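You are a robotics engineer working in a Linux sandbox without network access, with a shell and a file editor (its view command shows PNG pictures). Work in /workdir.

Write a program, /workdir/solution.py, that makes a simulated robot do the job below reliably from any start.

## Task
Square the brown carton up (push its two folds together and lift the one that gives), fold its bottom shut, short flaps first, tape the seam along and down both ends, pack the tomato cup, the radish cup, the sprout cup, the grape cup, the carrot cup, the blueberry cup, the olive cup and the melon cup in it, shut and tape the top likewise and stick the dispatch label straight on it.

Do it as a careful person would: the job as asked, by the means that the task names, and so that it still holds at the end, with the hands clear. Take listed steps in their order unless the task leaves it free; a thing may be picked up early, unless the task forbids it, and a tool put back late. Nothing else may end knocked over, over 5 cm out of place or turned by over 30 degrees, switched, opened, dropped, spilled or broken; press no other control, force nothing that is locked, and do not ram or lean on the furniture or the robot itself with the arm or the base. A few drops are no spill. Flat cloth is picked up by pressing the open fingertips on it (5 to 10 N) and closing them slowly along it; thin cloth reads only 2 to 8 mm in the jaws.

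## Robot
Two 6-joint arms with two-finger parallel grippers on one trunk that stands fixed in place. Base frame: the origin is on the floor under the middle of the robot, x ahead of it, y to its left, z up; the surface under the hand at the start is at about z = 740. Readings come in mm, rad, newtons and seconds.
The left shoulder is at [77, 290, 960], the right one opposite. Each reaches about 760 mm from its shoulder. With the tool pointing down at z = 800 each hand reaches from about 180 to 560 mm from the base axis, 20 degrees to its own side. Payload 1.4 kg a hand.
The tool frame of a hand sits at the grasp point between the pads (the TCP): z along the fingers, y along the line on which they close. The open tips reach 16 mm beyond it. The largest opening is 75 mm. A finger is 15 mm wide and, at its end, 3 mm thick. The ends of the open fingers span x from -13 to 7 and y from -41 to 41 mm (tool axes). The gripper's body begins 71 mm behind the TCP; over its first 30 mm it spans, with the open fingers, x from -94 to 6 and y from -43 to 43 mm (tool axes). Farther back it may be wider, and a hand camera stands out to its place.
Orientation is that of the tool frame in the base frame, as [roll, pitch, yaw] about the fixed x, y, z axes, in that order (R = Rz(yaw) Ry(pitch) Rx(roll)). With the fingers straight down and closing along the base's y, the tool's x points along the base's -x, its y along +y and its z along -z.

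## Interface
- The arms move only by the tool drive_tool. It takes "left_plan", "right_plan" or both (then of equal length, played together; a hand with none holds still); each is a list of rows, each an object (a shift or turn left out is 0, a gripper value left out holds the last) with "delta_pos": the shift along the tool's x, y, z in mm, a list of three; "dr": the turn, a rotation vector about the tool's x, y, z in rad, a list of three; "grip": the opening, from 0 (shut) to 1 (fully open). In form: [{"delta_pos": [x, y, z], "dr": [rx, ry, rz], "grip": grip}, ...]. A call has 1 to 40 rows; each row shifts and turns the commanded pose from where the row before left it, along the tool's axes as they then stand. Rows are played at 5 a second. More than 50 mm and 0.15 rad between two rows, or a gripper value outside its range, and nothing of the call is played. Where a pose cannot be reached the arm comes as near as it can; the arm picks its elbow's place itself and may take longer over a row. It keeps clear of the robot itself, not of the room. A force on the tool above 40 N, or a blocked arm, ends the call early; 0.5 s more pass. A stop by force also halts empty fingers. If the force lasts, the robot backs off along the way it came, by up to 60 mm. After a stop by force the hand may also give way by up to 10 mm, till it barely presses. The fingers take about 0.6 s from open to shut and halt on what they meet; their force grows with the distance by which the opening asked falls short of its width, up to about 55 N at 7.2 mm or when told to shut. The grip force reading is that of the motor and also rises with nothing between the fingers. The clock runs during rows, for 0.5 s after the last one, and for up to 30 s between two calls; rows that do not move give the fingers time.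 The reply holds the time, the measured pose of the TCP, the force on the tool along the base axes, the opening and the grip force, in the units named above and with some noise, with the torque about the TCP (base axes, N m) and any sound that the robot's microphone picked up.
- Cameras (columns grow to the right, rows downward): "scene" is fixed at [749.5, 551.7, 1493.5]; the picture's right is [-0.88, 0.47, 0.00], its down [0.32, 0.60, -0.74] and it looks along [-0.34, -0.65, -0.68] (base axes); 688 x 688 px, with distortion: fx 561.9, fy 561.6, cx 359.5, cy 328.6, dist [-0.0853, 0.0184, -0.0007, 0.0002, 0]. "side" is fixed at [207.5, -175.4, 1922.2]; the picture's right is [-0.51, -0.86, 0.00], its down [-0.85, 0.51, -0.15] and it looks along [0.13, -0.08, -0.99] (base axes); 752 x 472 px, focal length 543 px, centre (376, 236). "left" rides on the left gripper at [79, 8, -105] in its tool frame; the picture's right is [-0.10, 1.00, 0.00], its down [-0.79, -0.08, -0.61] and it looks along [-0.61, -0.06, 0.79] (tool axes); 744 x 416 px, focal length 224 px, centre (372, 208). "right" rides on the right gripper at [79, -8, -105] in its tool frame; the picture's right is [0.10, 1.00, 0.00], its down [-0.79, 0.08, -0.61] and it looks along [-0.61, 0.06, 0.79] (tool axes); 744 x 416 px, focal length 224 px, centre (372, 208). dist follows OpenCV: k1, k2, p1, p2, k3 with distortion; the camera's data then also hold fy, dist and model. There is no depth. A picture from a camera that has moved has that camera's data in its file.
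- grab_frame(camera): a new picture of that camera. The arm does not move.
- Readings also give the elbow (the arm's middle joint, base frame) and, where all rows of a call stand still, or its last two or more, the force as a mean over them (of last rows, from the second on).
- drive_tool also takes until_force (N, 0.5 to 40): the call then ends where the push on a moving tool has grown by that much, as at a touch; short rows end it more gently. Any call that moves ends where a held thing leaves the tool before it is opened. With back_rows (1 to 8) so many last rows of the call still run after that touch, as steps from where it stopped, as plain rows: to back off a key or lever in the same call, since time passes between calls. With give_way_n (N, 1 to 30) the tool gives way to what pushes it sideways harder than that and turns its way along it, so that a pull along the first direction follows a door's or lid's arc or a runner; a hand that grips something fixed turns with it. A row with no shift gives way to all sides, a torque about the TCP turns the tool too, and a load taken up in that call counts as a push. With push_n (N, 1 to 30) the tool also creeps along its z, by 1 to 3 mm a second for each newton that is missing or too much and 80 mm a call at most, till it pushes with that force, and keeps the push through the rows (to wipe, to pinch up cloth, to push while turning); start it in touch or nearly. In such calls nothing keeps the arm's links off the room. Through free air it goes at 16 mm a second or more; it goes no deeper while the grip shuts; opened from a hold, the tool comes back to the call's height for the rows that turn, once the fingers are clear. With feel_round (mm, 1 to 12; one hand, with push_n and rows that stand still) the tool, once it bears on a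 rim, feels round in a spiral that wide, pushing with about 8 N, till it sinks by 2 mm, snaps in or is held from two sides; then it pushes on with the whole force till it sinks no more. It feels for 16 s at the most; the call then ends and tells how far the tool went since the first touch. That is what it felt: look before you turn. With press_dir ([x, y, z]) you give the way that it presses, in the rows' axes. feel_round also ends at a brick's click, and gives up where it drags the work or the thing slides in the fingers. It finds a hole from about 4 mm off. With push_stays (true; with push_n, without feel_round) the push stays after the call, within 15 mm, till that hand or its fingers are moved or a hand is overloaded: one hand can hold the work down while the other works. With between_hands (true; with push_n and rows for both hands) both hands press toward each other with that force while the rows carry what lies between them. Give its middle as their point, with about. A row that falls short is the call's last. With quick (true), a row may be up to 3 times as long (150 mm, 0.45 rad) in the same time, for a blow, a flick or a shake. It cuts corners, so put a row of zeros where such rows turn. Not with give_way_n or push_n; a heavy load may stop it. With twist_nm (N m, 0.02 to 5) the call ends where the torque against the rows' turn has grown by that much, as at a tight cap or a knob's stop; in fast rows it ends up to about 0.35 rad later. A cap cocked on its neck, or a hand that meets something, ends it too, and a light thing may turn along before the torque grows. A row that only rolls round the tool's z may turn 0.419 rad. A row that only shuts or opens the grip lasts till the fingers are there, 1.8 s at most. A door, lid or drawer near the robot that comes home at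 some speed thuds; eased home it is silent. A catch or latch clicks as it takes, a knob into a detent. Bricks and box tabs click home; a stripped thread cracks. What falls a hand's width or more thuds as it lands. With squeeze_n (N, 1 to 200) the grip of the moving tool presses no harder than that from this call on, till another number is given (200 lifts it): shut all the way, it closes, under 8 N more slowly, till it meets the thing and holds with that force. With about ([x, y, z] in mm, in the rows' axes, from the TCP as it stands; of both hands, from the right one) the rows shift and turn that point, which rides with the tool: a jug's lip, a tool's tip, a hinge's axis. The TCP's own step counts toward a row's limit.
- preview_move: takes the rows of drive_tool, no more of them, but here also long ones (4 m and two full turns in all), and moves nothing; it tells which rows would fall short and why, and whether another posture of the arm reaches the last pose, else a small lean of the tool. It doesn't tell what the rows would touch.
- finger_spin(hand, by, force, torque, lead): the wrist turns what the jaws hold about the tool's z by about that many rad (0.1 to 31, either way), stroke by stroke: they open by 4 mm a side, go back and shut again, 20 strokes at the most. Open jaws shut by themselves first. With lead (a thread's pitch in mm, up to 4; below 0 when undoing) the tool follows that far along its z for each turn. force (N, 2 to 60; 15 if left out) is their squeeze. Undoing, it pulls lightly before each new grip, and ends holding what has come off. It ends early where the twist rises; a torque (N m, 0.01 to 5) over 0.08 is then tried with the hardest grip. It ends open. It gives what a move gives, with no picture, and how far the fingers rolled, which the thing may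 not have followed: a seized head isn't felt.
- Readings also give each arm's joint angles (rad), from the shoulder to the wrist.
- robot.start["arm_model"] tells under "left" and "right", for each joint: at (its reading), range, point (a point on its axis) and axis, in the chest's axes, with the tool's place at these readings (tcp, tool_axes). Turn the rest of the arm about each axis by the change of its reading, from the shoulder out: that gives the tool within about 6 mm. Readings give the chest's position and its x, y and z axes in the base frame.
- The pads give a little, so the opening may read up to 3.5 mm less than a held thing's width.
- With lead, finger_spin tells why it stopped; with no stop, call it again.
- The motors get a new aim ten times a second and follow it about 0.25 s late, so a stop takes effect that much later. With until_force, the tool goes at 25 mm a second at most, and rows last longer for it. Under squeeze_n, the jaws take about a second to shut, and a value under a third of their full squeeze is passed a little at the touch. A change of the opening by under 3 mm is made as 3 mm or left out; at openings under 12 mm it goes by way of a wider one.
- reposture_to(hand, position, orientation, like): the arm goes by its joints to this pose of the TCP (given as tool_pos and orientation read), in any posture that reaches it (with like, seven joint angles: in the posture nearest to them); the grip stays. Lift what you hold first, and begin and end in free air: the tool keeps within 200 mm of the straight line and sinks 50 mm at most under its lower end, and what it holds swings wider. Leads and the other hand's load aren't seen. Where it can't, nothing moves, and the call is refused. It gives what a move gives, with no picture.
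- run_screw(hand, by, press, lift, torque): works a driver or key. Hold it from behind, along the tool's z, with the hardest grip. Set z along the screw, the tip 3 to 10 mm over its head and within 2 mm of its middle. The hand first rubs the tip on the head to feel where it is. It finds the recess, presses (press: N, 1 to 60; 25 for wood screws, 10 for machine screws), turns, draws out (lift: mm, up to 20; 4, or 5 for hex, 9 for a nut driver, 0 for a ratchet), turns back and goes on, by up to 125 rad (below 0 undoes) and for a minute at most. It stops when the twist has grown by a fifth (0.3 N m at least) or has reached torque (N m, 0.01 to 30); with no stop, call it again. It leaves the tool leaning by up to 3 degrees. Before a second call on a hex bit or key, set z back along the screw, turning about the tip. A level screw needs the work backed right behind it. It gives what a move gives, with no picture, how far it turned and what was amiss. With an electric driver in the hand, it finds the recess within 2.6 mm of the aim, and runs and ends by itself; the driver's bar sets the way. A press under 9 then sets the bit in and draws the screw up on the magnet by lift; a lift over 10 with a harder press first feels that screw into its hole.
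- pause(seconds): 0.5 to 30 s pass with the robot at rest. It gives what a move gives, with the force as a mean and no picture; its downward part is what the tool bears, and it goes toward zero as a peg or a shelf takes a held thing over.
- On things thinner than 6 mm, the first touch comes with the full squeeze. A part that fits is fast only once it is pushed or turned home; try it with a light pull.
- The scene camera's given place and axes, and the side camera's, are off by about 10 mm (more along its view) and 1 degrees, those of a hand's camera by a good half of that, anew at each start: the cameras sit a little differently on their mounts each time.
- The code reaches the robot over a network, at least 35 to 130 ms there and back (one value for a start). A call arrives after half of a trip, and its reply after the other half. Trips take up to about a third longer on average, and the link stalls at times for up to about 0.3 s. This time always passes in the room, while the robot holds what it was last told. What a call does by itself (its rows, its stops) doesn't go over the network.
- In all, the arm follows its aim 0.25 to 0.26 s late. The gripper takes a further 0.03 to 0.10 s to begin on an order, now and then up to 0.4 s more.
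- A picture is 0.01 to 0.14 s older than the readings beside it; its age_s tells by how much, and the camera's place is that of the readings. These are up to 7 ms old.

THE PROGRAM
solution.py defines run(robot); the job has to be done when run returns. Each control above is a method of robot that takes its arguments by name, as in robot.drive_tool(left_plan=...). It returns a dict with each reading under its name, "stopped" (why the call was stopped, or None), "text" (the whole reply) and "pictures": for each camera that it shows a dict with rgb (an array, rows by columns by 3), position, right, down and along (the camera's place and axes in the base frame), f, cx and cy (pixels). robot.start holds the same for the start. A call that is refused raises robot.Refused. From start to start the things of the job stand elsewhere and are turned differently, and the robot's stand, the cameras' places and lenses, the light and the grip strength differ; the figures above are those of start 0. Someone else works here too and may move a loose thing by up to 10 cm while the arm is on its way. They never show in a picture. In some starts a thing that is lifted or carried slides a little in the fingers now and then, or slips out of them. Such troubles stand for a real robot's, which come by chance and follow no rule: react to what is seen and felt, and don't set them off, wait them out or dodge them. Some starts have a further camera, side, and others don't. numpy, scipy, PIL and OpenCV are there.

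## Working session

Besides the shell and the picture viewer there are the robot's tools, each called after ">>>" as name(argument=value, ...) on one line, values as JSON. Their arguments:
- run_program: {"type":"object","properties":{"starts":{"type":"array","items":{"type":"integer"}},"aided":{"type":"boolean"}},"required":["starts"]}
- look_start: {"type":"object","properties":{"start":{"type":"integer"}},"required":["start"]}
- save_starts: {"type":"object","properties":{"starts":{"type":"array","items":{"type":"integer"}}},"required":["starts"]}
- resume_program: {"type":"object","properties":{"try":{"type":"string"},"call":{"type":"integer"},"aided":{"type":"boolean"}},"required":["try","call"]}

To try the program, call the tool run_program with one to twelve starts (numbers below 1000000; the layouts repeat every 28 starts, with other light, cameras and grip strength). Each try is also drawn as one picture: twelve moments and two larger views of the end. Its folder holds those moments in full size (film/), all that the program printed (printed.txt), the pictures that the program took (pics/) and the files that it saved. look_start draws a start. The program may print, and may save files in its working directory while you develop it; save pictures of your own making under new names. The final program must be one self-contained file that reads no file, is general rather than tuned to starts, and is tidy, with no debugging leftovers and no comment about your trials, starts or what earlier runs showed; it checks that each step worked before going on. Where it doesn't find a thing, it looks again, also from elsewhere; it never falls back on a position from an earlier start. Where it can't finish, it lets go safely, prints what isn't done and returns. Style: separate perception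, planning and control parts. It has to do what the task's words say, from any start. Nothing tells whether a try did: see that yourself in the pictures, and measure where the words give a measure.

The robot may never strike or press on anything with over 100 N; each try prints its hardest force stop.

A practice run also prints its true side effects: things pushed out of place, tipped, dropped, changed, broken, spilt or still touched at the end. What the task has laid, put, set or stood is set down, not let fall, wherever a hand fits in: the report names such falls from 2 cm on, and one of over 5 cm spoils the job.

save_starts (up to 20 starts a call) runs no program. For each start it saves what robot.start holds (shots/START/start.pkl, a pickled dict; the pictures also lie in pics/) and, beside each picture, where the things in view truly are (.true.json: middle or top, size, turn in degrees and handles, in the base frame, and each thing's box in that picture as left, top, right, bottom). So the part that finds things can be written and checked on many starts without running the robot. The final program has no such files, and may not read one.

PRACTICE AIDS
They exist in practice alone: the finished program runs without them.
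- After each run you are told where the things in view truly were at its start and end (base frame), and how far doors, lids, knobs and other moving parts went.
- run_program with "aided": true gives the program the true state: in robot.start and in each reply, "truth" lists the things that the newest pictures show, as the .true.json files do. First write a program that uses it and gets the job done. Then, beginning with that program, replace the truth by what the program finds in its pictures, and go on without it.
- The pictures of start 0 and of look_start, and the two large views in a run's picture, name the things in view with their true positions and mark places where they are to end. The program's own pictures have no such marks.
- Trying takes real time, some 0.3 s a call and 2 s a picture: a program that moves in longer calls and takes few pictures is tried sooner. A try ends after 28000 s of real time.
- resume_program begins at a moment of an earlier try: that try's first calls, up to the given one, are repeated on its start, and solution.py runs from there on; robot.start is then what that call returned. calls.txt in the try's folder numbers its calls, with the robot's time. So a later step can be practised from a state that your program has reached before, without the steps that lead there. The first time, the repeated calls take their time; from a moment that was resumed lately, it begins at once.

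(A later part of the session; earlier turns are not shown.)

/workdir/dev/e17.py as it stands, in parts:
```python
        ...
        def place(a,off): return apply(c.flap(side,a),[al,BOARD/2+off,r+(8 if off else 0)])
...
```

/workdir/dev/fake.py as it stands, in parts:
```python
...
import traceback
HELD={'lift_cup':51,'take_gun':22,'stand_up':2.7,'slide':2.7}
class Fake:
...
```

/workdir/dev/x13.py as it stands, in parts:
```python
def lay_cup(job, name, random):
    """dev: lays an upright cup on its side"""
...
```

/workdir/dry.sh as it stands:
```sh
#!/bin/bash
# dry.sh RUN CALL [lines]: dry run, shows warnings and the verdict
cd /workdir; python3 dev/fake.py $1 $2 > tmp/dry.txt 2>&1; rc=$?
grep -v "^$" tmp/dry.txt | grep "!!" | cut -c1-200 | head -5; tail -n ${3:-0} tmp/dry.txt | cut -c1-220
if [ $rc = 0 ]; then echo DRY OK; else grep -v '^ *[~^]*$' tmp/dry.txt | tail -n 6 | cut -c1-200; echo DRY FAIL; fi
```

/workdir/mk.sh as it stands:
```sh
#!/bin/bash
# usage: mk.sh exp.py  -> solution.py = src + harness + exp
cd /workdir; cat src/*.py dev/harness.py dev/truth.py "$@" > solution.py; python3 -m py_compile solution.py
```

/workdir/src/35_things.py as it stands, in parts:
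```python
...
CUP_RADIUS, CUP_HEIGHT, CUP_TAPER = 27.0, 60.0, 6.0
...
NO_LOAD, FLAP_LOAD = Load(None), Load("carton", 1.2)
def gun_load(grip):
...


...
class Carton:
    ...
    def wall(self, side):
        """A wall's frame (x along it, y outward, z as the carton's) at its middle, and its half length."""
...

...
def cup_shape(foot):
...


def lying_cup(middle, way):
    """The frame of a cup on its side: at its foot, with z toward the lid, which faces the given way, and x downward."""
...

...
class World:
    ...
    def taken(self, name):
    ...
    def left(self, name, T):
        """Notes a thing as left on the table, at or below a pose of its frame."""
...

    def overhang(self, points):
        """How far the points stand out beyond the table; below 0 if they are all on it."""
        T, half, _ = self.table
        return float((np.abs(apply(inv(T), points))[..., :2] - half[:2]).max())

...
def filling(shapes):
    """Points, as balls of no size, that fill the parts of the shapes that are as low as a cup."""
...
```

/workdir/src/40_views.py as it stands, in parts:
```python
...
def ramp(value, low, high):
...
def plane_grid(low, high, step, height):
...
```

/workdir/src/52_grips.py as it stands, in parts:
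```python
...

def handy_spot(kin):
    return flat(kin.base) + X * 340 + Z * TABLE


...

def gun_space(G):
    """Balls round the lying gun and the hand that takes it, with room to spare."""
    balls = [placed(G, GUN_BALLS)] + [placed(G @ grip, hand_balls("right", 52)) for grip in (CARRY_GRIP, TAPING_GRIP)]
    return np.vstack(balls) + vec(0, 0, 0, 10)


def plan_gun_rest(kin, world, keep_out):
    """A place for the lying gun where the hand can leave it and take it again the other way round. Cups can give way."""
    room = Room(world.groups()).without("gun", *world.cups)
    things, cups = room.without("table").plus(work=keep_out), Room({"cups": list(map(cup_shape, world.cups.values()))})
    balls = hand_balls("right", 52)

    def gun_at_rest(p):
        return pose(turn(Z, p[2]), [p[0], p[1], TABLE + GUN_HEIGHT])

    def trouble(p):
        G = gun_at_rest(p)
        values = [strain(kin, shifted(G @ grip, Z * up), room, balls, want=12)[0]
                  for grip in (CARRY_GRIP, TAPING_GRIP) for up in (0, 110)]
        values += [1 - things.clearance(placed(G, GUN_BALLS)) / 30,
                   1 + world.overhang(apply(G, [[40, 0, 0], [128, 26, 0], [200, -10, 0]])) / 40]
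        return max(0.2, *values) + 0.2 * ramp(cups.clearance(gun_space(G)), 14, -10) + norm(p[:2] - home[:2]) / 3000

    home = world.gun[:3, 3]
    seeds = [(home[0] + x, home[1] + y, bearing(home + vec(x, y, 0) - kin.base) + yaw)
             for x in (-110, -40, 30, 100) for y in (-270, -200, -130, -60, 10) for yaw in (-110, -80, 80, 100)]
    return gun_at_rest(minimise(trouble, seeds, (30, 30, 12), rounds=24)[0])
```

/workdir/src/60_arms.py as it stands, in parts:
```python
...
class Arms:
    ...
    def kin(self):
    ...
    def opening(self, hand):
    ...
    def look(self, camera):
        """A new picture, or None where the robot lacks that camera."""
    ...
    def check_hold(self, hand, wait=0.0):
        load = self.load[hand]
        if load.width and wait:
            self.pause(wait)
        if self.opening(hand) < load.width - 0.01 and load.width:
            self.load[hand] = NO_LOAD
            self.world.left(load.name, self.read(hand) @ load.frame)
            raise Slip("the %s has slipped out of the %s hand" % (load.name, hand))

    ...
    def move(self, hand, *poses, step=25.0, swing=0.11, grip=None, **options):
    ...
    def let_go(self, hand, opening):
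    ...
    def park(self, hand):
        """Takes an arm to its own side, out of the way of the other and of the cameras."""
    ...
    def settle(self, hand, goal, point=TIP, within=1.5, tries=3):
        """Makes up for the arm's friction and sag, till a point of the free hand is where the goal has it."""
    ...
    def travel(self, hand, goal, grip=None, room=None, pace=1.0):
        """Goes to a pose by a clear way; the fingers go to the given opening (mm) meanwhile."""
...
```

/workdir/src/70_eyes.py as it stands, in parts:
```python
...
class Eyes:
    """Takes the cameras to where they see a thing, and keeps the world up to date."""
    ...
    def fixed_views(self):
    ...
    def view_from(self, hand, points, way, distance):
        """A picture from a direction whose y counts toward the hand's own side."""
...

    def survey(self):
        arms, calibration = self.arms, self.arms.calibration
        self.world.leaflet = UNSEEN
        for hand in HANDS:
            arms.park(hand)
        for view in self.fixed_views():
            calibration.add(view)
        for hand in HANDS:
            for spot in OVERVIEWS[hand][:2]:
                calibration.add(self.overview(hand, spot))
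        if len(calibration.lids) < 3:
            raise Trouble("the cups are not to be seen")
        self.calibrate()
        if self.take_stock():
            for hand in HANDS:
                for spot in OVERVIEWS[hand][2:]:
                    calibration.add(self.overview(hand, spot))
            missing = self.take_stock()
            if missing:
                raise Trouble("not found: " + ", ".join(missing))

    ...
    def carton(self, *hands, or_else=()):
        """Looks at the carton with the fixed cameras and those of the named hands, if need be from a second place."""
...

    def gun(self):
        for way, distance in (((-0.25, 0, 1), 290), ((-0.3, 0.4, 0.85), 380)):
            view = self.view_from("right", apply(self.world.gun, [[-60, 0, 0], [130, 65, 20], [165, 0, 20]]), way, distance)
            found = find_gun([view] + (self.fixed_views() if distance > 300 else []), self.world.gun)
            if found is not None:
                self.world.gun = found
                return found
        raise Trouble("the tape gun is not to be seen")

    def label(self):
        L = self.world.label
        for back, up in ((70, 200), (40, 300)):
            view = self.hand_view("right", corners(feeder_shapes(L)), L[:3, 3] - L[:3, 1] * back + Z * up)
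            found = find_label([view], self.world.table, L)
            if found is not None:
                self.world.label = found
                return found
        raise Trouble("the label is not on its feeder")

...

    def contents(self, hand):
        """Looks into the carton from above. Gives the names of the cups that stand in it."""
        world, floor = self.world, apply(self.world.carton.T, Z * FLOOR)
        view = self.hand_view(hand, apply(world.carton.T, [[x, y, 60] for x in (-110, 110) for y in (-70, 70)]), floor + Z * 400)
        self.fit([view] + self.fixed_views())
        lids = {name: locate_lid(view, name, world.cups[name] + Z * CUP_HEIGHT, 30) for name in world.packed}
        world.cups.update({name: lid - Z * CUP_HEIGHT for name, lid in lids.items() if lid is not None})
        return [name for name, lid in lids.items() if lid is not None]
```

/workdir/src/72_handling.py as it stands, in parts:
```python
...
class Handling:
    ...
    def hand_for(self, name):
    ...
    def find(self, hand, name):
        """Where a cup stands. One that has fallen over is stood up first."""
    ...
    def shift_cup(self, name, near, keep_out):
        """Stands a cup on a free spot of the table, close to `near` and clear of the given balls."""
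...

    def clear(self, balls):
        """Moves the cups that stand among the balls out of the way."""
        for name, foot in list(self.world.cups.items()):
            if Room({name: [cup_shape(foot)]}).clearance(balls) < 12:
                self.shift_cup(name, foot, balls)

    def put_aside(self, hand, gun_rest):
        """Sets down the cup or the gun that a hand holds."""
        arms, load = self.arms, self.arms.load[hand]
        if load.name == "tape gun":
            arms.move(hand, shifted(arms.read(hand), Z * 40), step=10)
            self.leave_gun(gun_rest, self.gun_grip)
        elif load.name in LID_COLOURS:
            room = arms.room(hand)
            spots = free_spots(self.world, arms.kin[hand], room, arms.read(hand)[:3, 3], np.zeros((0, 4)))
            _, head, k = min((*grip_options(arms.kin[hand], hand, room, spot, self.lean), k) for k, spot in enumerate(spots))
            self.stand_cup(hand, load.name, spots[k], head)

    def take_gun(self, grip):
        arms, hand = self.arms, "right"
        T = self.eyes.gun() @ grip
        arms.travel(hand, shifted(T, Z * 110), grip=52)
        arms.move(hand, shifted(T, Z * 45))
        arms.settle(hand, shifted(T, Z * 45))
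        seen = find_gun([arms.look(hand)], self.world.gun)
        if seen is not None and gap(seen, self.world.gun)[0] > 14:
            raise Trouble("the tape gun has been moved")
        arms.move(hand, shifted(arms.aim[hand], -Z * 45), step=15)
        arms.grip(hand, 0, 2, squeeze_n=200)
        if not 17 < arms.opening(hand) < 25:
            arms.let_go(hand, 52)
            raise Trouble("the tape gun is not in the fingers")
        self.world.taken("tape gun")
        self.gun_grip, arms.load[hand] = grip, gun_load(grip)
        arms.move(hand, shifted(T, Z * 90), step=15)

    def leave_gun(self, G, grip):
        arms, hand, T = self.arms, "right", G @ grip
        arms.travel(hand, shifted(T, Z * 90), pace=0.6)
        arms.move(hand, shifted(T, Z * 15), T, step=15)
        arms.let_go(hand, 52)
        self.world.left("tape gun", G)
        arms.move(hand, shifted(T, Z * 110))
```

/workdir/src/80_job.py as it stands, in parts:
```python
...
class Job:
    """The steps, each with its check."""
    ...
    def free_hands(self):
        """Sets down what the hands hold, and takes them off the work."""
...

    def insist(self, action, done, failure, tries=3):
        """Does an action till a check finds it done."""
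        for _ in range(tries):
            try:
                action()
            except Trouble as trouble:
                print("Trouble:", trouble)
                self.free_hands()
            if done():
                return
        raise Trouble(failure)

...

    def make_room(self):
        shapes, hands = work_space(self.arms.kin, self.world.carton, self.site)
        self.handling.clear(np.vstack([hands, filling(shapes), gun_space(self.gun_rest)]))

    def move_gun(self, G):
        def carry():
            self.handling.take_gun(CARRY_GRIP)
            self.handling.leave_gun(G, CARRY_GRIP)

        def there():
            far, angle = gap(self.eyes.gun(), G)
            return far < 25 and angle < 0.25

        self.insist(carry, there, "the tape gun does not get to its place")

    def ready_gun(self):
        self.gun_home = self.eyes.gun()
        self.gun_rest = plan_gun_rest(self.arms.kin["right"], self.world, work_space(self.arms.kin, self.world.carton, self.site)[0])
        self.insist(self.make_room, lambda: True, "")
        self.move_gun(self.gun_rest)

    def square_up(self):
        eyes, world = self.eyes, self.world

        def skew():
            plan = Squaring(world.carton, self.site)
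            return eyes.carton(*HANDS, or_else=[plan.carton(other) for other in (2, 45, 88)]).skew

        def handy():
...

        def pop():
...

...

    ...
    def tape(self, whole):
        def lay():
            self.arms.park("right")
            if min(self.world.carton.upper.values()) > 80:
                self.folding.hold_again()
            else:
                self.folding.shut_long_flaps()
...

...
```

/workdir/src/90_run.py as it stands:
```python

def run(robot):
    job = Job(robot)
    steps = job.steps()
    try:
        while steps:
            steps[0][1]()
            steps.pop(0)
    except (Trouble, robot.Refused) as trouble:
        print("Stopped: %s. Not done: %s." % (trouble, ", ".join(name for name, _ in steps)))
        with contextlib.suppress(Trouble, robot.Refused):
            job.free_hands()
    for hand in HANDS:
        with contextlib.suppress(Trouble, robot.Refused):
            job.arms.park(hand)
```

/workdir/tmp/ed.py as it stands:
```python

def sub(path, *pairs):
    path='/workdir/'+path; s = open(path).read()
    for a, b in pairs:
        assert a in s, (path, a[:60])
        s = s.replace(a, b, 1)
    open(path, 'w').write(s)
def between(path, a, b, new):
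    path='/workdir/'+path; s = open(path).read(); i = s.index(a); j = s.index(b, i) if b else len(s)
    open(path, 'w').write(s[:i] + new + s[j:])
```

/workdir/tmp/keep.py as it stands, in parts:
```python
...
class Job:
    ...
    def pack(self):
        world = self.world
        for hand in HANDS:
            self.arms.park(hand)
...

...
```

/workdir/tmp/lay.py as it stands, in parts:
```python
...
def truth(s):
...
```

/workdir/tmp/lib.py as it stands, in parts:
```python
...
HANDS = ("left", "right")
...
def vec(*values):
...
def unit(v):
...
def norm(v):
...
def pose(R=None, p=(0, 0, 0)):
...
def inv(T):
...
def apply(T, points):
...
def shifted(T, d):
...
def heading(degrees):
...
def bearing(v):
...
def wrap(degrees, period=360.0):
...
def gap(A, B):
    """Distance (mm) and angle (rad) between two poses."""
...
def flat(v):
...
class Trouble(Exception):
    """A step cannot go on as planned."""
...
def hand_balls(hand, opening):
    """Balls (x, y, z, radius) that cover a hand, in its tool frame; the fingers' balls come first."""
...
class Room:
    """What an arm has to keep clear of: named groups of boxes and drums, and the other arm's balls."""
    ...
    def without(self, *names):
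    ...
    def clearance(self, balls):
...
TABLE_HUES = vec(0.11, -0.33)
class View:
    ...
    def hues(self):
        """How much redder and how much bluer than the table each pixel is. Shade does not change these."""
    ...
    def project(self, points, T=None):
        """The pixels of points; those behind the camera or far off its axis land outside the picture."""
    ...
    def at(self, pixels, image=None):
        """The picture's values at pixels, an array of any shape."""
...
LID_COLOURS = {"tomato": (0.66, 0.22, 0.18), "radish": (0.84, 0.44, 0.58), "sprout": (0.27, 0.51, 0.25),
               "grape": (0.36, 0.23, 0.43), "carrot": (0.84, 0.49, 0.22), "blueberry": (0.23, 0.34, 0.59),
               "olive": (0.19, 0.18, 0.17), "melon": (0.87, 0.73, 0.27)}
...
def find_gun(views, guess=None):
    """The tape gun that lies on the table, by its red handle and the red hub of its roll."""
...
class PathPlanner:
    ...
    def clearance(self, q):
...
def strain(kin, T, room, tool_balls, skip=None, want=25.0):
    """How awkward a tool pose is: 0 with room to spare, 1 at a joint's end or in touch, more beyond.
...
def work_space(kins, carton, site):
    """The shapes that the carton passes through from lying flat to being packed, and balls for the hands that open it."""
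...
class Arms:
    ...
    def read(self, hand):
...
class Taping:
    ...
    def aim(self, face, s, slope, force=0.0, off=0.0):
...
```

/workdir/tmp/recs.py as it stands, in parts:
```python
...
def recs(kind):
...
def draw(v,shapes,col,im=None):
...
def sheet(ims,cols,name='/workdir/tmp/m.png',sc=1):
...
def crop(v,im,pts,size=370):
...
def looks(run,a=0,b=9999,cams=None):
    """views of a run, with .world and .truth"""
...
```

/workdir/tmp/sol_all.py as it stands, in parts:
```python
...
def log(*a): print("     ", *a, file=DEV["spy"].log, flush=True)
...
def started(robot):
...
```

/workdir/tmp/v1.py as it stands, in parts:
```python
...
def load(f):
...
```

```bash
cd /workdir && cat src/*.py > tmp/lib.py && head -5 tmp/off.py | cut -c1-200; cat > tmp/t6.py <<'EOF'
exec(open('/workdir/tmp/recs.py').read())
data=[]
for run in ('113_start196','113_start61','113_start94','113_start11'):
    vs=looks(run,59)
    for k,v in enumerate(vs):
        if v.camera=='scene' and v.world.fallen:
            name=list(v.world.fallen)[-1]; t=None
            for u in vs[k-2:k+2]: t=u.truth.get(name+' cup',t)
            C=v.world.fallen[name]; way=bearing(C[:3,2]); y=min((t['yaw']+90,t['yaw']-90),key=lambda a:abs(wrap(a-way)))
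            data.append((run,name,vec(*t['centre']),way,y,[vs[k-2],vs[k-1],v]))
ims=[]
for run,name,c,way,y,vs in data[:16]:
    for v in vs[:2]: ims.append(crop(v,draw(v,[],0),np.array([c+heading(a)*38 for a in range(0,360,45)]),180))
sheet(ims,8)
for d in data:
    for v in d[5]: v.world=None; v.rgb=v.rgb.astype(np.float16)
pickle.dump([(a,b,c,d,e,[v.__dict__ for v in vs]) for a,b,c,d,e,vs in data],open('tmp/lying.pkl','wb')); print(len(data))
EOF
python3 tmp/t6.py
```

```text
import sys,pickle,glob,os,numpy as np
sys.path.insert(0,'/workdir/tmp')
src=''.join(open(f).read() for f in sorted(glob.glob('/workdir/src/*.py')))+open('/workdir/dev/harness.py').read()+open('/workdir/dev/truth.py').read()
exec(compile(src,'src','exec'),globals())
from lay import truth
29
```

View /workdir/tmp/m.png

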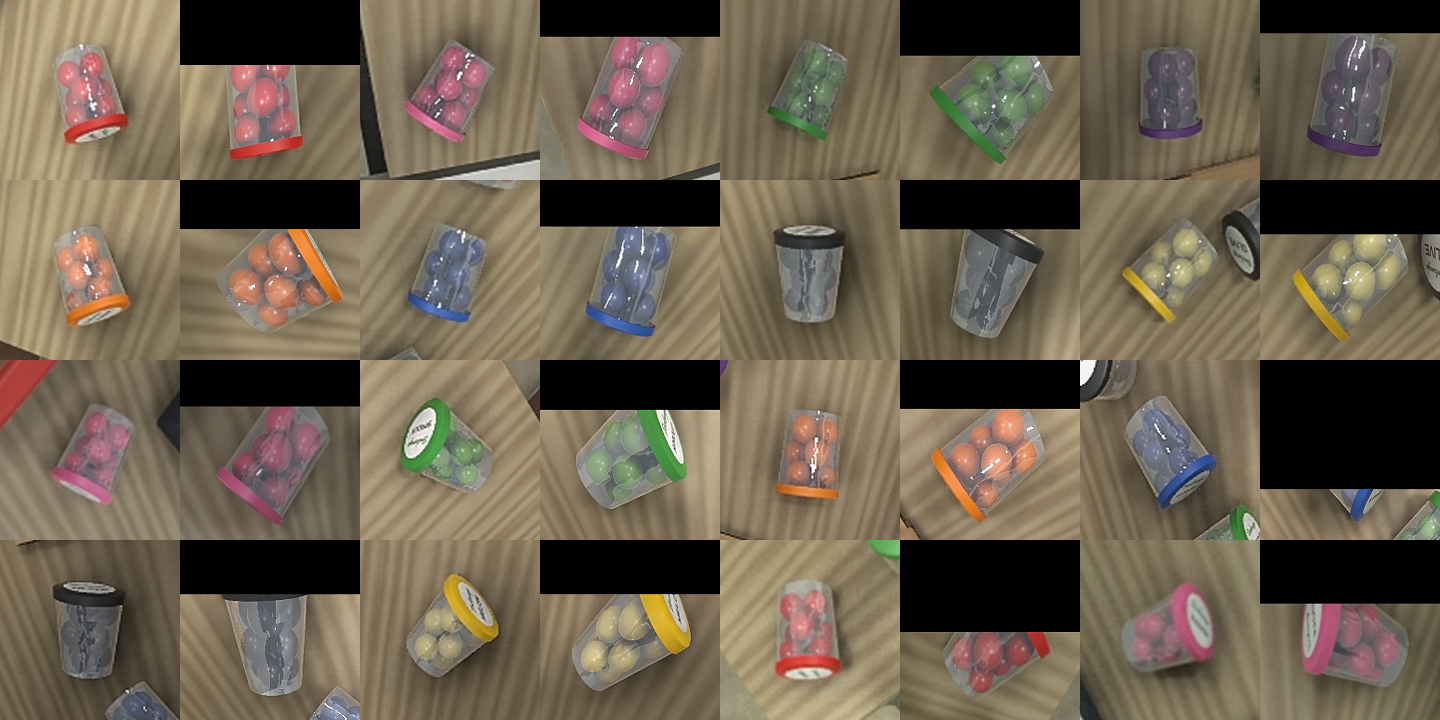

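```bash
cd /workdir && cat > tmp/t7.py <<'EOF'
exec(open('/workdir/tmp/recs.py').read())
D=[]
for a,b,c,d,e,vs in pickle.load(open('tmp/lying.pkl','rb')):
    out=[]
    for x in vs:
        v=object.__new__(View); v.__dict__.update(x); v.rgb=v.rgb.astype(np.float32); out.append(v)
    D.append((a,b,c,d,e,out))
EOF
cat > tmp/t8.py <<'EOF'
exec(open('/workdir/tmp/t7.py').read())
np.set_printoptions(precision=2)
S={}
for run,name,c,way,y,vs in D:
    v=vs[0]; C=lying_cup(c,way); H=v.hues(); L=np.log(cv2.GaussianBlur(v.rgb,(0,0),0.7)[...,1]+3)
    F=np.dstack([H,L]).astype(np.float32)
    ring=np.array([heading(a) for a in range(0,360,10)]); P=apply(C,ring*27+Z*57); n=ring@C[:3,:3].T; P=P[(n@unit(v.eye-c))>0.5]
    B=apply(C,[[0,yy,z] for yy in (-10,0,10) for z in (12,20,28,36)]); T=np.array([flat(c)+Z*740+heading(a)*65 for a in range(0,360,15)])
    t=np.median(v.at(v.project(T),F),0); s=np.median(v.at(v.project(P),F),0); b=np.median(v.at(v.project(B),F),0)
    S.setdefault(name,[]).append((s-t*[0,0,1],b-t*[0,0,1],t))
for n,r in S.items():
    c=np.array(LID_COLOURS[n]); print(n,'nominal',np.log(c[::2]/c[1])-TABLE_HUES, round(np.log(c[1]),2))
    print('   skirt',*[x[0] for x in r]); print('   body ',*[x[1] for x in r])
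EOF
python3 tmp/t8.py
```

```text
tomato nominal [0.99 0.13] -1.51
   skirt [ 0.9   0.16 -0.81] [ 1.06  0.1  -0.9 ] [ 0.93  0.13 -0.82]
   body  [ 0.22  0.27 -0.14] [ 0.26  0.25 -0.16] [ 0.3   0.29 -0.25]
radish nominal [0.54 0.61] -0.82
   skirt [ 0.31  0.3  -0.14] [ 0.53  0.52 -0.12] [ 0.62  0.55 -0.28] [ 0.56  0.52 -0.24]
   body  [ 0.33  0.37 -0.17] [ 0.29  0.33 -0.05] [ 0.17  0.31 -0.14] [ 0.22  0.32 -0.04]
sprout nominal [-0.75 -0.38] -0.67
   skirt [-0.66 -0.47  0.04] [-0.75 -0.47  0.03] [-0.76 -0.48  0.03] [-0.63 -0.42 -0.14]
   body  [-0.28  0.04  0.09] [-0.3  -0.04 -0.03] [-0.24  0.08  0.18] [-0.29  0.06 -0.08]
grape nominal [0.34 0.96] -1.47
   skirt [ 0.2   0.6  -0.38] [ 0.3   0.82 -0.68] [ 0.31  0.82 -0.69]
   body  [-0.05  0.34 -0.19] [-0.06  0.32  0.04] [-0.03  0.36 -0.27]
carrot nominal [ 0.43 -0.47] -0.71
   skirt [ 0.31 -0.19 -0.11] [ 0.35 -0.4  -0.08] [ 0.48 -0.85 -0.08] [ 0.37 -0.59 -0.02]
   body  [0.2  0.09 0.02] [ 0.19  0.08 -0.01] [0.13 0.13 0.07] [ 0.21  0.09 -0.11]
blueberry nominal [-0.5   0.88] -1.08
   skirt [-0.42  0.7  -0.29] [-0.45  0.7  -0.3 ] [-0.58  0.79 -0.34] [-0.61  0.82 -0.34]
   body  [-0.18  0.38 -0.13] [-0.16  0.34  0.1 ] [-0.17  0.36 -0.04] [-0.16  0.37 -0.15]
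olive nominal [-0.06  0.27] -1.71
   skirt [-0.1   0.18 -0.81] [-0.11  0.21 -0.76] [-0.11  0.2  -0.83] [-0.08  0.18 -0.84]
   body  [-0.14  0.25  0.08] [-0.14  0.26 -0.01] [-0.13  0.27 -0.15] [-0.13  0.25  0.14]
melon nominal [ 0.07 -0.66] -0.31
   skirt [ 0.06 -0.55 -0.05] [ 0.09 -1.13  0.41] [ 0.07 -0.95  0.33]
   body  [-0.07 -0.    0.19] [-0.07 -0.    0.32] [-0.06  0.05  0.29]
```

```bash
cd /workdir && cat >> src/40_views.py <<'EOF'


def find_lying_cup(view, name, guess, reach=200.0):
    """The frame of a cup that lies on its side near a guess, or None. Its lid's skirt shows as a band of full colour,
    next to which the cup's contents show through its hazy wall."""
    green = np.clip(cv2.GaussianBlur(view.rgb[..., 1], (0, 0), 0.7), 0, 255)
    looks = np.dstack([view.hues(), 0.6 * np.log((green + 3) / (cv2.medianBlur(green.astype(np.uint8), 121) + 3.0))])

    def likeness(colour):
        mark = np.append(np.log(colour[::2] / colour[1]) - TABLE_HUES, 0.6 * math.log(colour[1] / 0.5))
        share = looks @ mark / (mark @ mark)
        return ramp(share, 0.35, 0.85), np.linalg.norm(looks - share[..., None] * mark, axis=2) / norm(mark)

    (full, stray), (hazy, _) = likeness(vec(*LID_COLOURS[name])), likeness(0.35 * vec(*LID_COLOURS[name]) + 0.33)
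    skirt, body = (full * ramp(stray, 0.55, 0.3)).astype(np.float32), (hazy * (1 - 0.5 * full)).astype(np.float32)

    def scores(middle, way, shifts):
        C = lying_cup(middle, way)
        facing = bearing(apply(inv(C), view.eye))
        band = [heading(facing + aside) * CUP_RADIUS + Z * (CUP_HEIGHT - 3) for aside in range(-70, 71, 14)]
        inside = [heading(facing + 90) * aside + Z * up for aside in (-16, 0, 16) for up in (8, 20, 32)]
        return sum(weight * view.at(view.project(apply(C, points) + shifts[:, None]), image).mean(1)
                   for weight, points, image in ((0.65, band, skirt), (0.35, inside, body)))

    middle, way = guess, 0
    for far, step, turns in ((reach, 4.0, np.arange(0, 360, 15)), (9, 1.5, np.arange(-24, 25, 3))):
        shifts = plane_grid((-far, -far), (far + 1, far + 1), step, 0).reshape(-1, 3)
        table = np.array([scores(middle, way + turned, shifts) for turned in turns])
        weights = (table == table.max()) * 1.0 if far == reach else np.maximum(table - table.max() + 0.08, 0)
        middle, way = middle + weights.sum(0) @ shifts / weights.sum(), way + weights.sum(1) @ turns / weights.sum()
    return lying_cup(middle, way) if table.max() > 0.62 else None
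EOF
sed -i 's/return lying_cup(middle, way) if table.max() > 0.62 else None/find_lying_cup.s = table.max(); &/' src/40_views.py
cat > tmp/t9.py <<'EOF'
exec(open('/workdir/tmp/t7.py').read())
rnd=np.random.default_rng(0); ims=[]
for run,name,c,way,y,vs in D:
    v=vs[0]; t=time.time(); C=find_lying_cup(v,name,c+rnd.uniform(-80,80,3)*[1,1,0]); s=find_lying_cup.s
    others=[]
    for o in LID_COLOURS:
        if o!=name and (o+' cup' not in v.truth or v.truth[o+' cup']['tilt']<10) and len(others)<2 and rnd.random()<0.5:
            find_lying_cup(v,o,vec(*v.truth[o+' cup']['centre']) if o+' cup' in v.truth else c); others.append('%s%s %.2f'%(o[:2],'^'*(o+' cup' in v.truth),find_lying_cup.s))
    print(run[9:],name[:3],'%.2f'%s,None if C is None else ((apply(C,Z*30)-c).round()[:2],round(wrap(bearing(C[:3,2])-way)),round(wrap(bearing(C[:3,2])-y))),*others)
print(time.time()-t)
EOF
python3 tmp/t9.py
```

```text
196 tom 0.89 (array([-0.,  4.]), 1, -21) ra^ 0.07
196 rad 0.82 (array([3., 3.]), 2, -2) sp^ 0.03 ca^ 0.00
196 spr 0.81 (array([0., 2.]), 1, -2) gr^ 0.52 ca^ 0.82
196 gra 0.73 (array([-1.,  3.]), 3, -12) bl^ 0.23
196 car 0.92 (array([-1.,  5.]), 4, -2) bl^ 0.10 ol^ 0.26
196 blu 0.79 (array([-2.,  2.]), 2, -35) ol^ 0.81
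196 oli 0.80 (array([233., 175.]), 13, -55) me^ 0.35
196 mel 0.88 (array([0., 3.]), 1, -3)
61 rad 0.82 (array([ 2., -4.]), 2, 1) to^ 0.06 ca^ 0.32
61 spr 0.91 (array([-4., -1.]), 0, 13) to^ 0.65 gr^ 0.05
61 car 0.89 (array([-1., -3.]), 0, 4) to^ 0.50 gr^ 0.75
61 blu 0.78 (array([-1.,  2.]), 12, 13) gr^ 0.66 me^ 0.83
61 oli 0.76 (array([-0., -2.]), 1, -4) to^ 0.22 me^ 0.82
61 mel 0.92 (array([ 1., -2.]), -4, -1) gr^ 0.30
94 tom 0.89 (array([-1.,  1.]), 0, -37) sp^ 0.89 ol^ 0.03
94 rad 0.85 (array([-0.,  1.]), 1, -9) sp^ 0.20 ol^ 0.67
94 spr 0.85 (array([-0.,  2.]), 1, -5) gr^ 0.31 ca^ 0.72
94 gra 0.67 (array([-0., -1.]), -3, -7) bl^ 0.72 me^ 0.72
94 car 0.92 (array([1., 2.]), -1, 6) ol^ 0.22
94 blu 0.82 (array([-2.,  1.]), 1, -27) me^ 0.32
94 oli 0.82 (array([ 169., -146.]), -73, -70)
11 tom 0.84 (array([ 1., -0.]), 3, 1) ra^ 0.57 sp^ 0.73
11 rad 0.82 (array([-1.,  2.]), -3, 12) ca^ 0.23 bl^ 0.13
11 spr 0.78 (array([4., 0.]), 0, -3) gr^ 0.30 me^ 0.37
11 gra 0.74 (array([2., 0.]), -1, 36) bl^ 0.60 me^ 0.44
11 car 0.84 (array([ 1., -2.]), 0, -1) bl^ 0.74
11 blu 0.81 (array([1., 1.]), 3, 13) ol^ 0.67 me^ 0.69
11 oli 0.84 (array([-66., 193.]), 45, 56) me^ 0.66
11 mel 0.89 (array([ 3., -0.]), 1, 7)
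0.2525489330291748
```

```bash
cd /workdir && cat > tmp/e.py <<'EOF'
exec(open('/workdir/tmp/ed.py').read())
between('src/40_views.py', 'def find_lying_cup(', None, '''def find_lying_cup(view, name, guess, reach=180.0):
    """The frame of a cup that lies on its side near a guess, or None. Its lid's skirt shows as a band of full colour,
    next to which the cup's contents show through its hazy wall."""
    green = np.clip(cv2.GaussianBlur(view.rgb[..., 1], (0, 0), 0.7), 0, 255)
    looks = np.dstack([view.hues(), 0.5 * np.log((green + 3) / (cv2.medianBlur(green.astype(np.uint8), 121) + 3.0))])

    def likeness(haze):
        colour = vec(*LID_COLOURS[name]) * (1 - haze) + 0.52 * haze
        mark = np.append(np.log(colour[::2] / colour[1]) - TABLE_HUES, 0.5 * math.log(colour[1] / 0.5))
        return ramp(np.linalg.norm(looks - mark, axis=2), 0.1 + 0.3 * norm(mark), 0.04 + 0.16 * norm(mark)).astype(np.float32)

    skirt, body = np.maximum(likeness(-0.15), likeness(0.12)), np.max([likeness(haze) for haze in (0.4, 0.6, 0.8, 0.95)], axis=0)
    bare = ramp(np.linalg.norm(looks[..., :2], axis=2), 0.2, 0.08).astype(np.float32)

    def scores(middle, way, shifts):
        C = lying_cup(middle, way)
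        facing = bearing(apply(inv(C), view.eye))
        band = [heading(facing + aside) * CUP_RADIUS + Z * (CUP_HEIGHT - 3) for aside in range(-70, 71, 14)]
        inside, beside = ([heading(facing + 90) * aside + Z * up for aside in asides for up in (6, 18, 30)]
                          for asides in ((-14, -5, 5, 14), (-32, 32)))
        means = [view.at(view.project(apply(C, points) + shifts[:, None]), image).mean(1)
                 for points, image in ((band, skirt), (inside, body), (beside, bare))]
        return means[0] * (0.15 + 0.85 * means[1]) * (0.4 + 0.6 * means[2])

    middle, way = guess, 0
    for far, step, turns in ((reach, 4.0, np.arange(0, 360, 15)), (9, 1.5, np.arange(-24, 25, 3))):
        shifts = plane_grid((-far, -far), (far + 1, far + 1), step, 0).reshape(-1, 3)
        table = np.array([scores(middle, way + turned, shifts) for turned in turns])
        weights = np.maximum(table - table.max() * (1 if far == reach else 0.85) + 1e-6, 0)
        middle, way = middle + weights.sum(0) @ shifts / weights.sum(), way + weights.sum(1) @ turns / weights.sum()
    find_lying_cup.s = table.max(); return lying_cup(middle, way) if table.max() > 0.0 else None
''')
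EOF
python3 tmp/e.py; sed -i 's/^    print(run\[9:\].*/    print(name[:3],"%.2f"%s,(apply(C,Z*30)-c).round()[:2].astype(int),round(wrap(bearing(C[:3,2])-way)),*others,end=" | ")/' tmp/t9.py; python3 tmp/t9.py
```

```text
tom 0.91 [-1  2] 0 ra^ 0.00 | rad 0.74 [2 3] 2 sp^ 0.00 ca^ 0.00 | spr 0.64 [1 1] 1 gr^ 0.20 ca^ 0.30 | gra 0.81 [-2  3] 3 bl^ 0.00 | car 0.75 [-1  4] 2 bl^ 0.00 ol^ 0.09 | blu 0.83 [-1  2] 1 ol^ 0.52 | oli 0.71 [-1  3] 1 me^ 0.00 | mel 0.61 [1 3] 0 | rad 0.67 [ 2 -6] 2 to^ 0.00 ca^ 0.00 | spr 0.67 [-5 -1] 0 to^ 0.15 gr^ 0.00 | car 0.78 [ 1 -2] -3 to^ 0.09 gr^ 0.52 | blu 0.84 [-1  1] 11 gr^ 0.25 me^ 0.42 | oli 0.69 [ 1 -1] 1 to^ 0.00 me^ 0.51 | mel 0.60 [1 1] -1 gr^ 0.00 | tom 0.82 [0 2] 1 sp^ 0.15 ol^ 0.00 | rad 0.75 [-1  0] 1 sp^ 0.00 ol^ 0.41 | spr 0.66 [-1  0] 0 gr^ 0.00 ca^ 0.28 | gra 0.79 [1 0] -3 bl^ 0.43 me^ 0.37 | car 0.86 [1 1] -1 ol^ 0.01 | blu 0.91 [-1  2] 2 me^ 0.00 | oli 0.56 [0 0] 1 | tom 0.77 [1 0] 2 ra^ 0.08 sp^ 0.17 | rad 0.72 [0 0] -4 ca^ 0.00 bl^ 0.00 | spr 0.67 [5 0] 0 gr^ 0.00 me^ 0.00 | gra 0.63 [2 0] -1 bl^ 0.29 me^ 0.00 | car 0.70 [ 1 -2] 3 bl^ 0.33 | blu 0.85 [2 3] 3 ol^ 0.37 me^ 0.45 | oli 0.68 [ 1 -1] 3 me^ 0.39 | mel 0.69 [2 0] 1 | 0.3150150775909424
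```

```bash
cd /workdir && cat > tmp/e.py <<'EOF'
exec(open('/workdir/tmp/ed.py').read())
sub('src/40_views.py', ("    find_lying_cup.s = table.max(); return lying_cup(middle, way) if table.max() > 0.0 else None", "    return lying_cup(middle, way) if table.max() > 0.35 else None"),
   ("def find_lying_cup(view, name, guess, reach=180.0):", "def find_lying_cup(view, name, guess, reach):"))
sub('src/35_things.py', ('''    def overhang(self, points):''','''    def dropped(self, name, T):
        """A cup that has been dropped counts as fallen over till it is seen to stand."""
        self.left(name, T)
        if name in self.cups:
            self.fallen[name] = lying_cup(self.cups[name], 0)

    def overhang(self, points):'''))
sub('src/60_arms.py', ("self.world.left(load.name,", "self.world.dropped(load.name,"))
sub('src/70_eyes.py', ('''    def contents(self, hand):''','''    def fallen_cup(self, hand, name):
        """The frame of a cup that lies near its last place. Once found, it is looked at from close by."""
        world, found = self.world, 0
        for way, reach, distance in (((-0.25, 0.1, 1), 160, 340), ((-0.1, 0.3, 1), 260, 400), ((-0.3, -0.2, 1), 360, 440)):
            for reach, distance in ((reach, distance), (40, 270)):
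                ring = [world.cups[name] + heading(side) * max(60, reach / 2) for side in range(0, 360, 90)]
                C = find_lying_cup(self.view_from(hand, ring, way, distance), name, world.cups[name], reach)
                if C is None:
                    break
                world.left(name, C)
            else:
                return C
        raise Trouble("the %s cup is not to be seen" % name)

    def contents(self, hand):'''), ("        world, found = self.world, 0\n", "        world = self.world\n"))
between('src/70_eyes.py', '    def gun(self):', '    def label(self):', '''    def gun(self):
        for way, distance in (((-0.25, 0, 1), 290), ((-0.3, 0.4, 0.85), 380), ((-0.1, -0.2, 1), 450)):
            view = self.view_from("right", apply(self.world.gun, [[-60, 0, 0], [130, 65, 20], [165, 0, 20]]), way, distance)
            found = find_gun([view] + (self.fixed_views() if distance > 300 else []), self.world.gun if distance < 400 else None)
            if found is not None:
                moved, self.world.gun = gap(found, self.world.gun)[0], found
                if moved < 120 or distance > 400:
                    return found
        raise Trouble("the tape gun is not to be seen")

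''')
between('src/72_handling.py', '    def clear(self', '    def put_aside(', '''    def clear(self, balls):
        """Stands fallen cups up, and moves those that stand among the balls out of the way."""
        for name in list(self.world.fallen):
            self.find(self.hand_for(name), name)
        for name in cups_among(self.world, balls):
            self.shift_cup(name, self.world.cups[name], balls)

''')
between('src/72_handling.py', '    def take_gun(self', '    def leave_gun(', '''    def lift_gun(self, grip):
        """False if the gun is no longer where it was seen, or the fingers have not met its handle."""
        arms, hand = self.arms, "right"
        T = self.world.gun @ grip
        arms.travel(hand, shifted(T, Z * 110), grip=52)
        arms.move(hand, shifted(T, Z * 45))
        arms.settle(hand, shifted(T, Z * 45))
        seen = find_gun([arms.look(hand)], self.world.gun)
        if seen is None or gap(seen, self.world.gun)[0] < 14:
            arms.move(hand, shifted(arms.aim[hand], -Z * 45), step=15)
            arms.grip(hand, 0, 2, squeeze_n=200)
            if 17 < arms.opening(hand) < 25:
                self.world.taken("tape gun")
                self.gun_grip, arms.load[hand] = grip, gun_load(grip)
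            else:
                arms.let_go(hand, 52)
        arms.move(hand, shifted(T, Z * 90), step=15)
        return arms.load[hand] is not NO_LOAD

    def take_gun(self, *grips, goal=None):
        """Takes the gun by the handiest of the grips, with a view to where it is to go. Gives that grip."""
        for _ in range(5):
            places = [G for G in (self.eyes.gun(), goal) if G is not None]
            room = self.arms.room("right").without("gun")
            grip = min(grips, key=lambda grip: max(0.5, *(gun_strain(self.arms.kin["right"], room, G @ grip) for G in places)))
            try:
                if self.lift_gun(grip):
                    return grip
            except Slip as slip:
                print("Trouble:", slip)
        raise Trouble("the tape gun does not stay in the fingers")

''')
sub('src/52_grips.py', ('''def gun_space(G):''','''def gun_strain(kin, room, grip):
    return max(strain(kin, shifted(grip, Z * up), room, hand_balls("right", 52), want=12)[0] for up in (0, 110))


def gun_space(G):'''), ('''    balls = hand_balls("right", 52)

    def gun_at_rest''','''
    def gun_at_rest'''), ('''        values = [strain(kin, shifted(G @ grip, Z * up), room, balls, want=12)[0]
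                  for grip in (CARRY_GRIP, TAPING_GRIP) for up in (0, 110)]
''','''        values = [gun_strain(kin, room, G @ grip) for grip in (CARRY_GRIP, TAPING_GRIP)]
'''), ('''def handy_spot(kin):''','''def cups_among(world, balls):
    return [name for name, foot in world.cups.items() if Room({name: [cup_shape(foot)]}).clearance(balls) < 12]


def handy_spot(kin):'''))
between('src/80_job.py', '    def insist(self', '    def survey(self', '''    def insist(self, action, done, failure, tries=3.0):
        """Does an action till a check finds it done. A slip counts as less than a failed try."""
        while tries > 0:
            tries -= 1
            try:
                action()
            except Trouble as trouble:
                print("Trouble:", trouble)
                tries += 0.7 * isinstance(trouble, Slip)
                self.free_hands()
            if done():
                return
        raise Trouble(failure)

''')
between('src/80_job.py', '    def make_room(self', '    def square_up(self', '''    def make_room(self):
        world = self.world
        shapes, hands = work_space(self.arms.kin, world.carton, self.site)
        balls = np.vstack([hands, filling(shapes), gun_space(self.gun_rest)])
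        self.insist(lambda: self.handling.clear(balls), lambda: not world.fallen and not cups_among(world, balls),
                    "the cups cannot be moved out of the way")

    def gun_lies_at(self, G):
        far, angle = gap(self.world.gun, G)
        return far < 25 and angle < 0.25

    def move_gun(self, G):
        def there():
            self.eyes.gun()
            return self.gun_lies_at(G)

        self.insist(lambda: self.handling.leave_gun(G, self.handling.take_gun(CARRY_GRIP, TAPING_GRIP, goal=G)), there,
                    "the tape gun does not get to its place")

    def ready_gun(self):
        self.gun_home = self.eyes.gun()
        self.gun_rest = plan_gun_rest(self.arms.kin["right"], self.world, work_space(self.arms.kin, self.world.carton, self.site)[0])
        self.make_room()
        self.move_gun(self.gun_rest)

''')
sub('src/80_job.py', ('''        def lay():
            self.arms.park("right")
''','''        def lay():
            if not self.gun_lies_at(self.gun_rest):
                self.move_gun(self.gun_rest)
            self.arms.park("right")
'''))
between('src/90_run.py', 'def run(robot):', None, '''def run(robot):
    job = Job(robot)
    steps = job.steps()
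    try:
        while steps:
            steps[0][1]()
            steps.pop(0)
    except Exception as trouble:
        print("Stopped: %s. Not done: %s." % (trouble, ", ".join(name for name, _ in steps)))
        with contextlib.suppress(Exception):
            job.free_hands()
    for hand in HANDS:
        with contextlib.suppress(Exception):
            job.arms.park(hand)
''')
EOF
python3 tmp/e.py; sed -i "s/'take_gun':22/'lift_gun':22/" dev/fake.py; cat > dev/x14.py <<'EOF'


def run(robot):
    spy, job, last = started(robot)
    for name in list(job.world.fallen):
        def up():
            foot = job.handling.find(job.handling.hand_for(name), name)
        try: job.insist(up, lambda: name not in job.world.fallen, "lies")
        except Trouble as e: print(name, "FAILED", e)
        t = spy.truth.get(name + " cup"); print(name, spy.calls, t and (t["centre"], t["tilt"]), job.world.cups.get(name))
EOF
./mk.sh dev/x14.py; grep -n "def \|ck" dev/fake.py | head -30 | cut -c1-200
```

```text
2:import sys,glob,os,pickle,numpy as np
6:import traceback
11:    def __init__(self,state,tr,pics,ck=None):
12:        self.start=dict(state,truth=tr,pictures=pics); self.s={k:v for k,v in state.items() if k!='pictures'}; self.tr=tr; self.pics=pics; self.ck=ck
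13:        if ck: a=thaw(ck['job'])['arms']; self.kin=a.nominal; self.T=a.command
17:    def grab_frame(self,camera):
24:    def pause(self,**k): return dict(self.s)
25:    def reposture_to(self,**k): return dict(self.s)
26:    def drive_tool(self,**k):
34:                if 'grip' in r: self.s[h+'_opening']=r['grip']*75 or next((HELD[f.name] for f in traceback.extract_stack()[::-1][:9] if f.name in HELD),0)
40:def make(a,b):
42:        st=pickle.load(open(f'/workdir/shots/{b}/start.pkl','rb')); f=Fake(st,list(truth(int(b)).values()),st['pictures']); f.world=pickle.load(open('/workdir/tmp/worlds.pkl','rb'))[int(b)]; return
43:    f=glob.glob(f'/workdir/runs/{a.zfill(3)}*/ck_{b}_*.pkl')[0]; ck=pickle.load(open(f,'rb'))
44:    return Fake(thaw(ck['job'])['arms'].state,list(ck['truth'].values()),pickle.load(open('/workdir/shots/0/start.pkl','rb'))['pictures'],ck)
```

```bash
cd /workdir && cat > tmp/e.py <<'EOF'
exec(open('/workdir/tmp/ed.py').read())
between('src/70_eyes.py', '    def fallen_cup(self', '    def contents(self', '''    def fallen_cup(self, hand, name):
        """The frame of a cup that lies near its last place. Once found, it is looked at from close by."""
        def seen(way, distance, reach):
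            place = self.world.cups[name]
            view = self.view_from(hand, [place + heading(side) * max(60, reach / 2) for side in range(0, 360, 90)], way, distance)
            C = find_lying_cup(view, name, place, reach)
            if C is not None:
                self.world.left(name, C)
            return C is not None

        for way, distance, reach in (((-0.25, 0.1, 1), 340, 160), ((-0.1, 0.3, 1), 400, 260), ((-0.3, -0.2, 1), 440, 360)):
            if seen(way, distance, reach) and seen(way, 270, 40):
                return self.world.fallen[name]
        raise Trouble("the %s cup is not to be seen" % name)

''')
EOF
python3 tmp/e.py; python3 - <<'EOF'
s=open('/workdir/dev/x13.py').read()
s=s[:s.index('def run(robot)')]+'''def run(robot):
    spy, job = steps(robot, "survey")
    random = np.random.default_rng(int(abs(job.world.carton.T[0, 3]) * 7))
    if spy.dry:
        globals()["find_lying_cup"] = lambda view, name, place, reach: job.world.fallen[name]
        Eyes.note_cups = lambda self, view, *names: [n for n in names if n not in job.world.fallen]
    for name in LID_COLOURS:
        try:
            if not lay_cup(job, name, random): continue
        except Trouble as e:
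            print(name, e); job.free_hands()
        t0, c0 = spy.t, spy.calls
        if not spy.dry: job.world.dropped(name, pose(None, job.world.cups[name] + heading(random.uniform(0, 360)) * 70))
        try: job.insist(lambda: job.handling.find(job.handling.hand_for(name), name), lambda: name not in job.world.fallen, "lies")
        except Trouble as e: print(name, "FAILED", e)
        t = spy.truth.get(name + " cup"); print(name, c0, spy.calls - c0, t and (t["centre"][:2], t["tilt"]), end="; ")
'''
open('/workdir/dev/x14.py','w').write(s)
EOF
./mk.sh dev/x14.py && ./dry.sh start 5 10
```

```text
[survey 2] tomato 15 20 ([211.0, 199.0], 0); radish 49 20 ([240.0, -665.0], 0); sprout 83 20 ([317.0, 260.0], 0); grape 116 20 ([232.0, 356.0], 0); carrot 149 20 ([565.0, -40.0], 0); blueberry 182 20 ([604.0, 282.0], 0);
DRY OK
```

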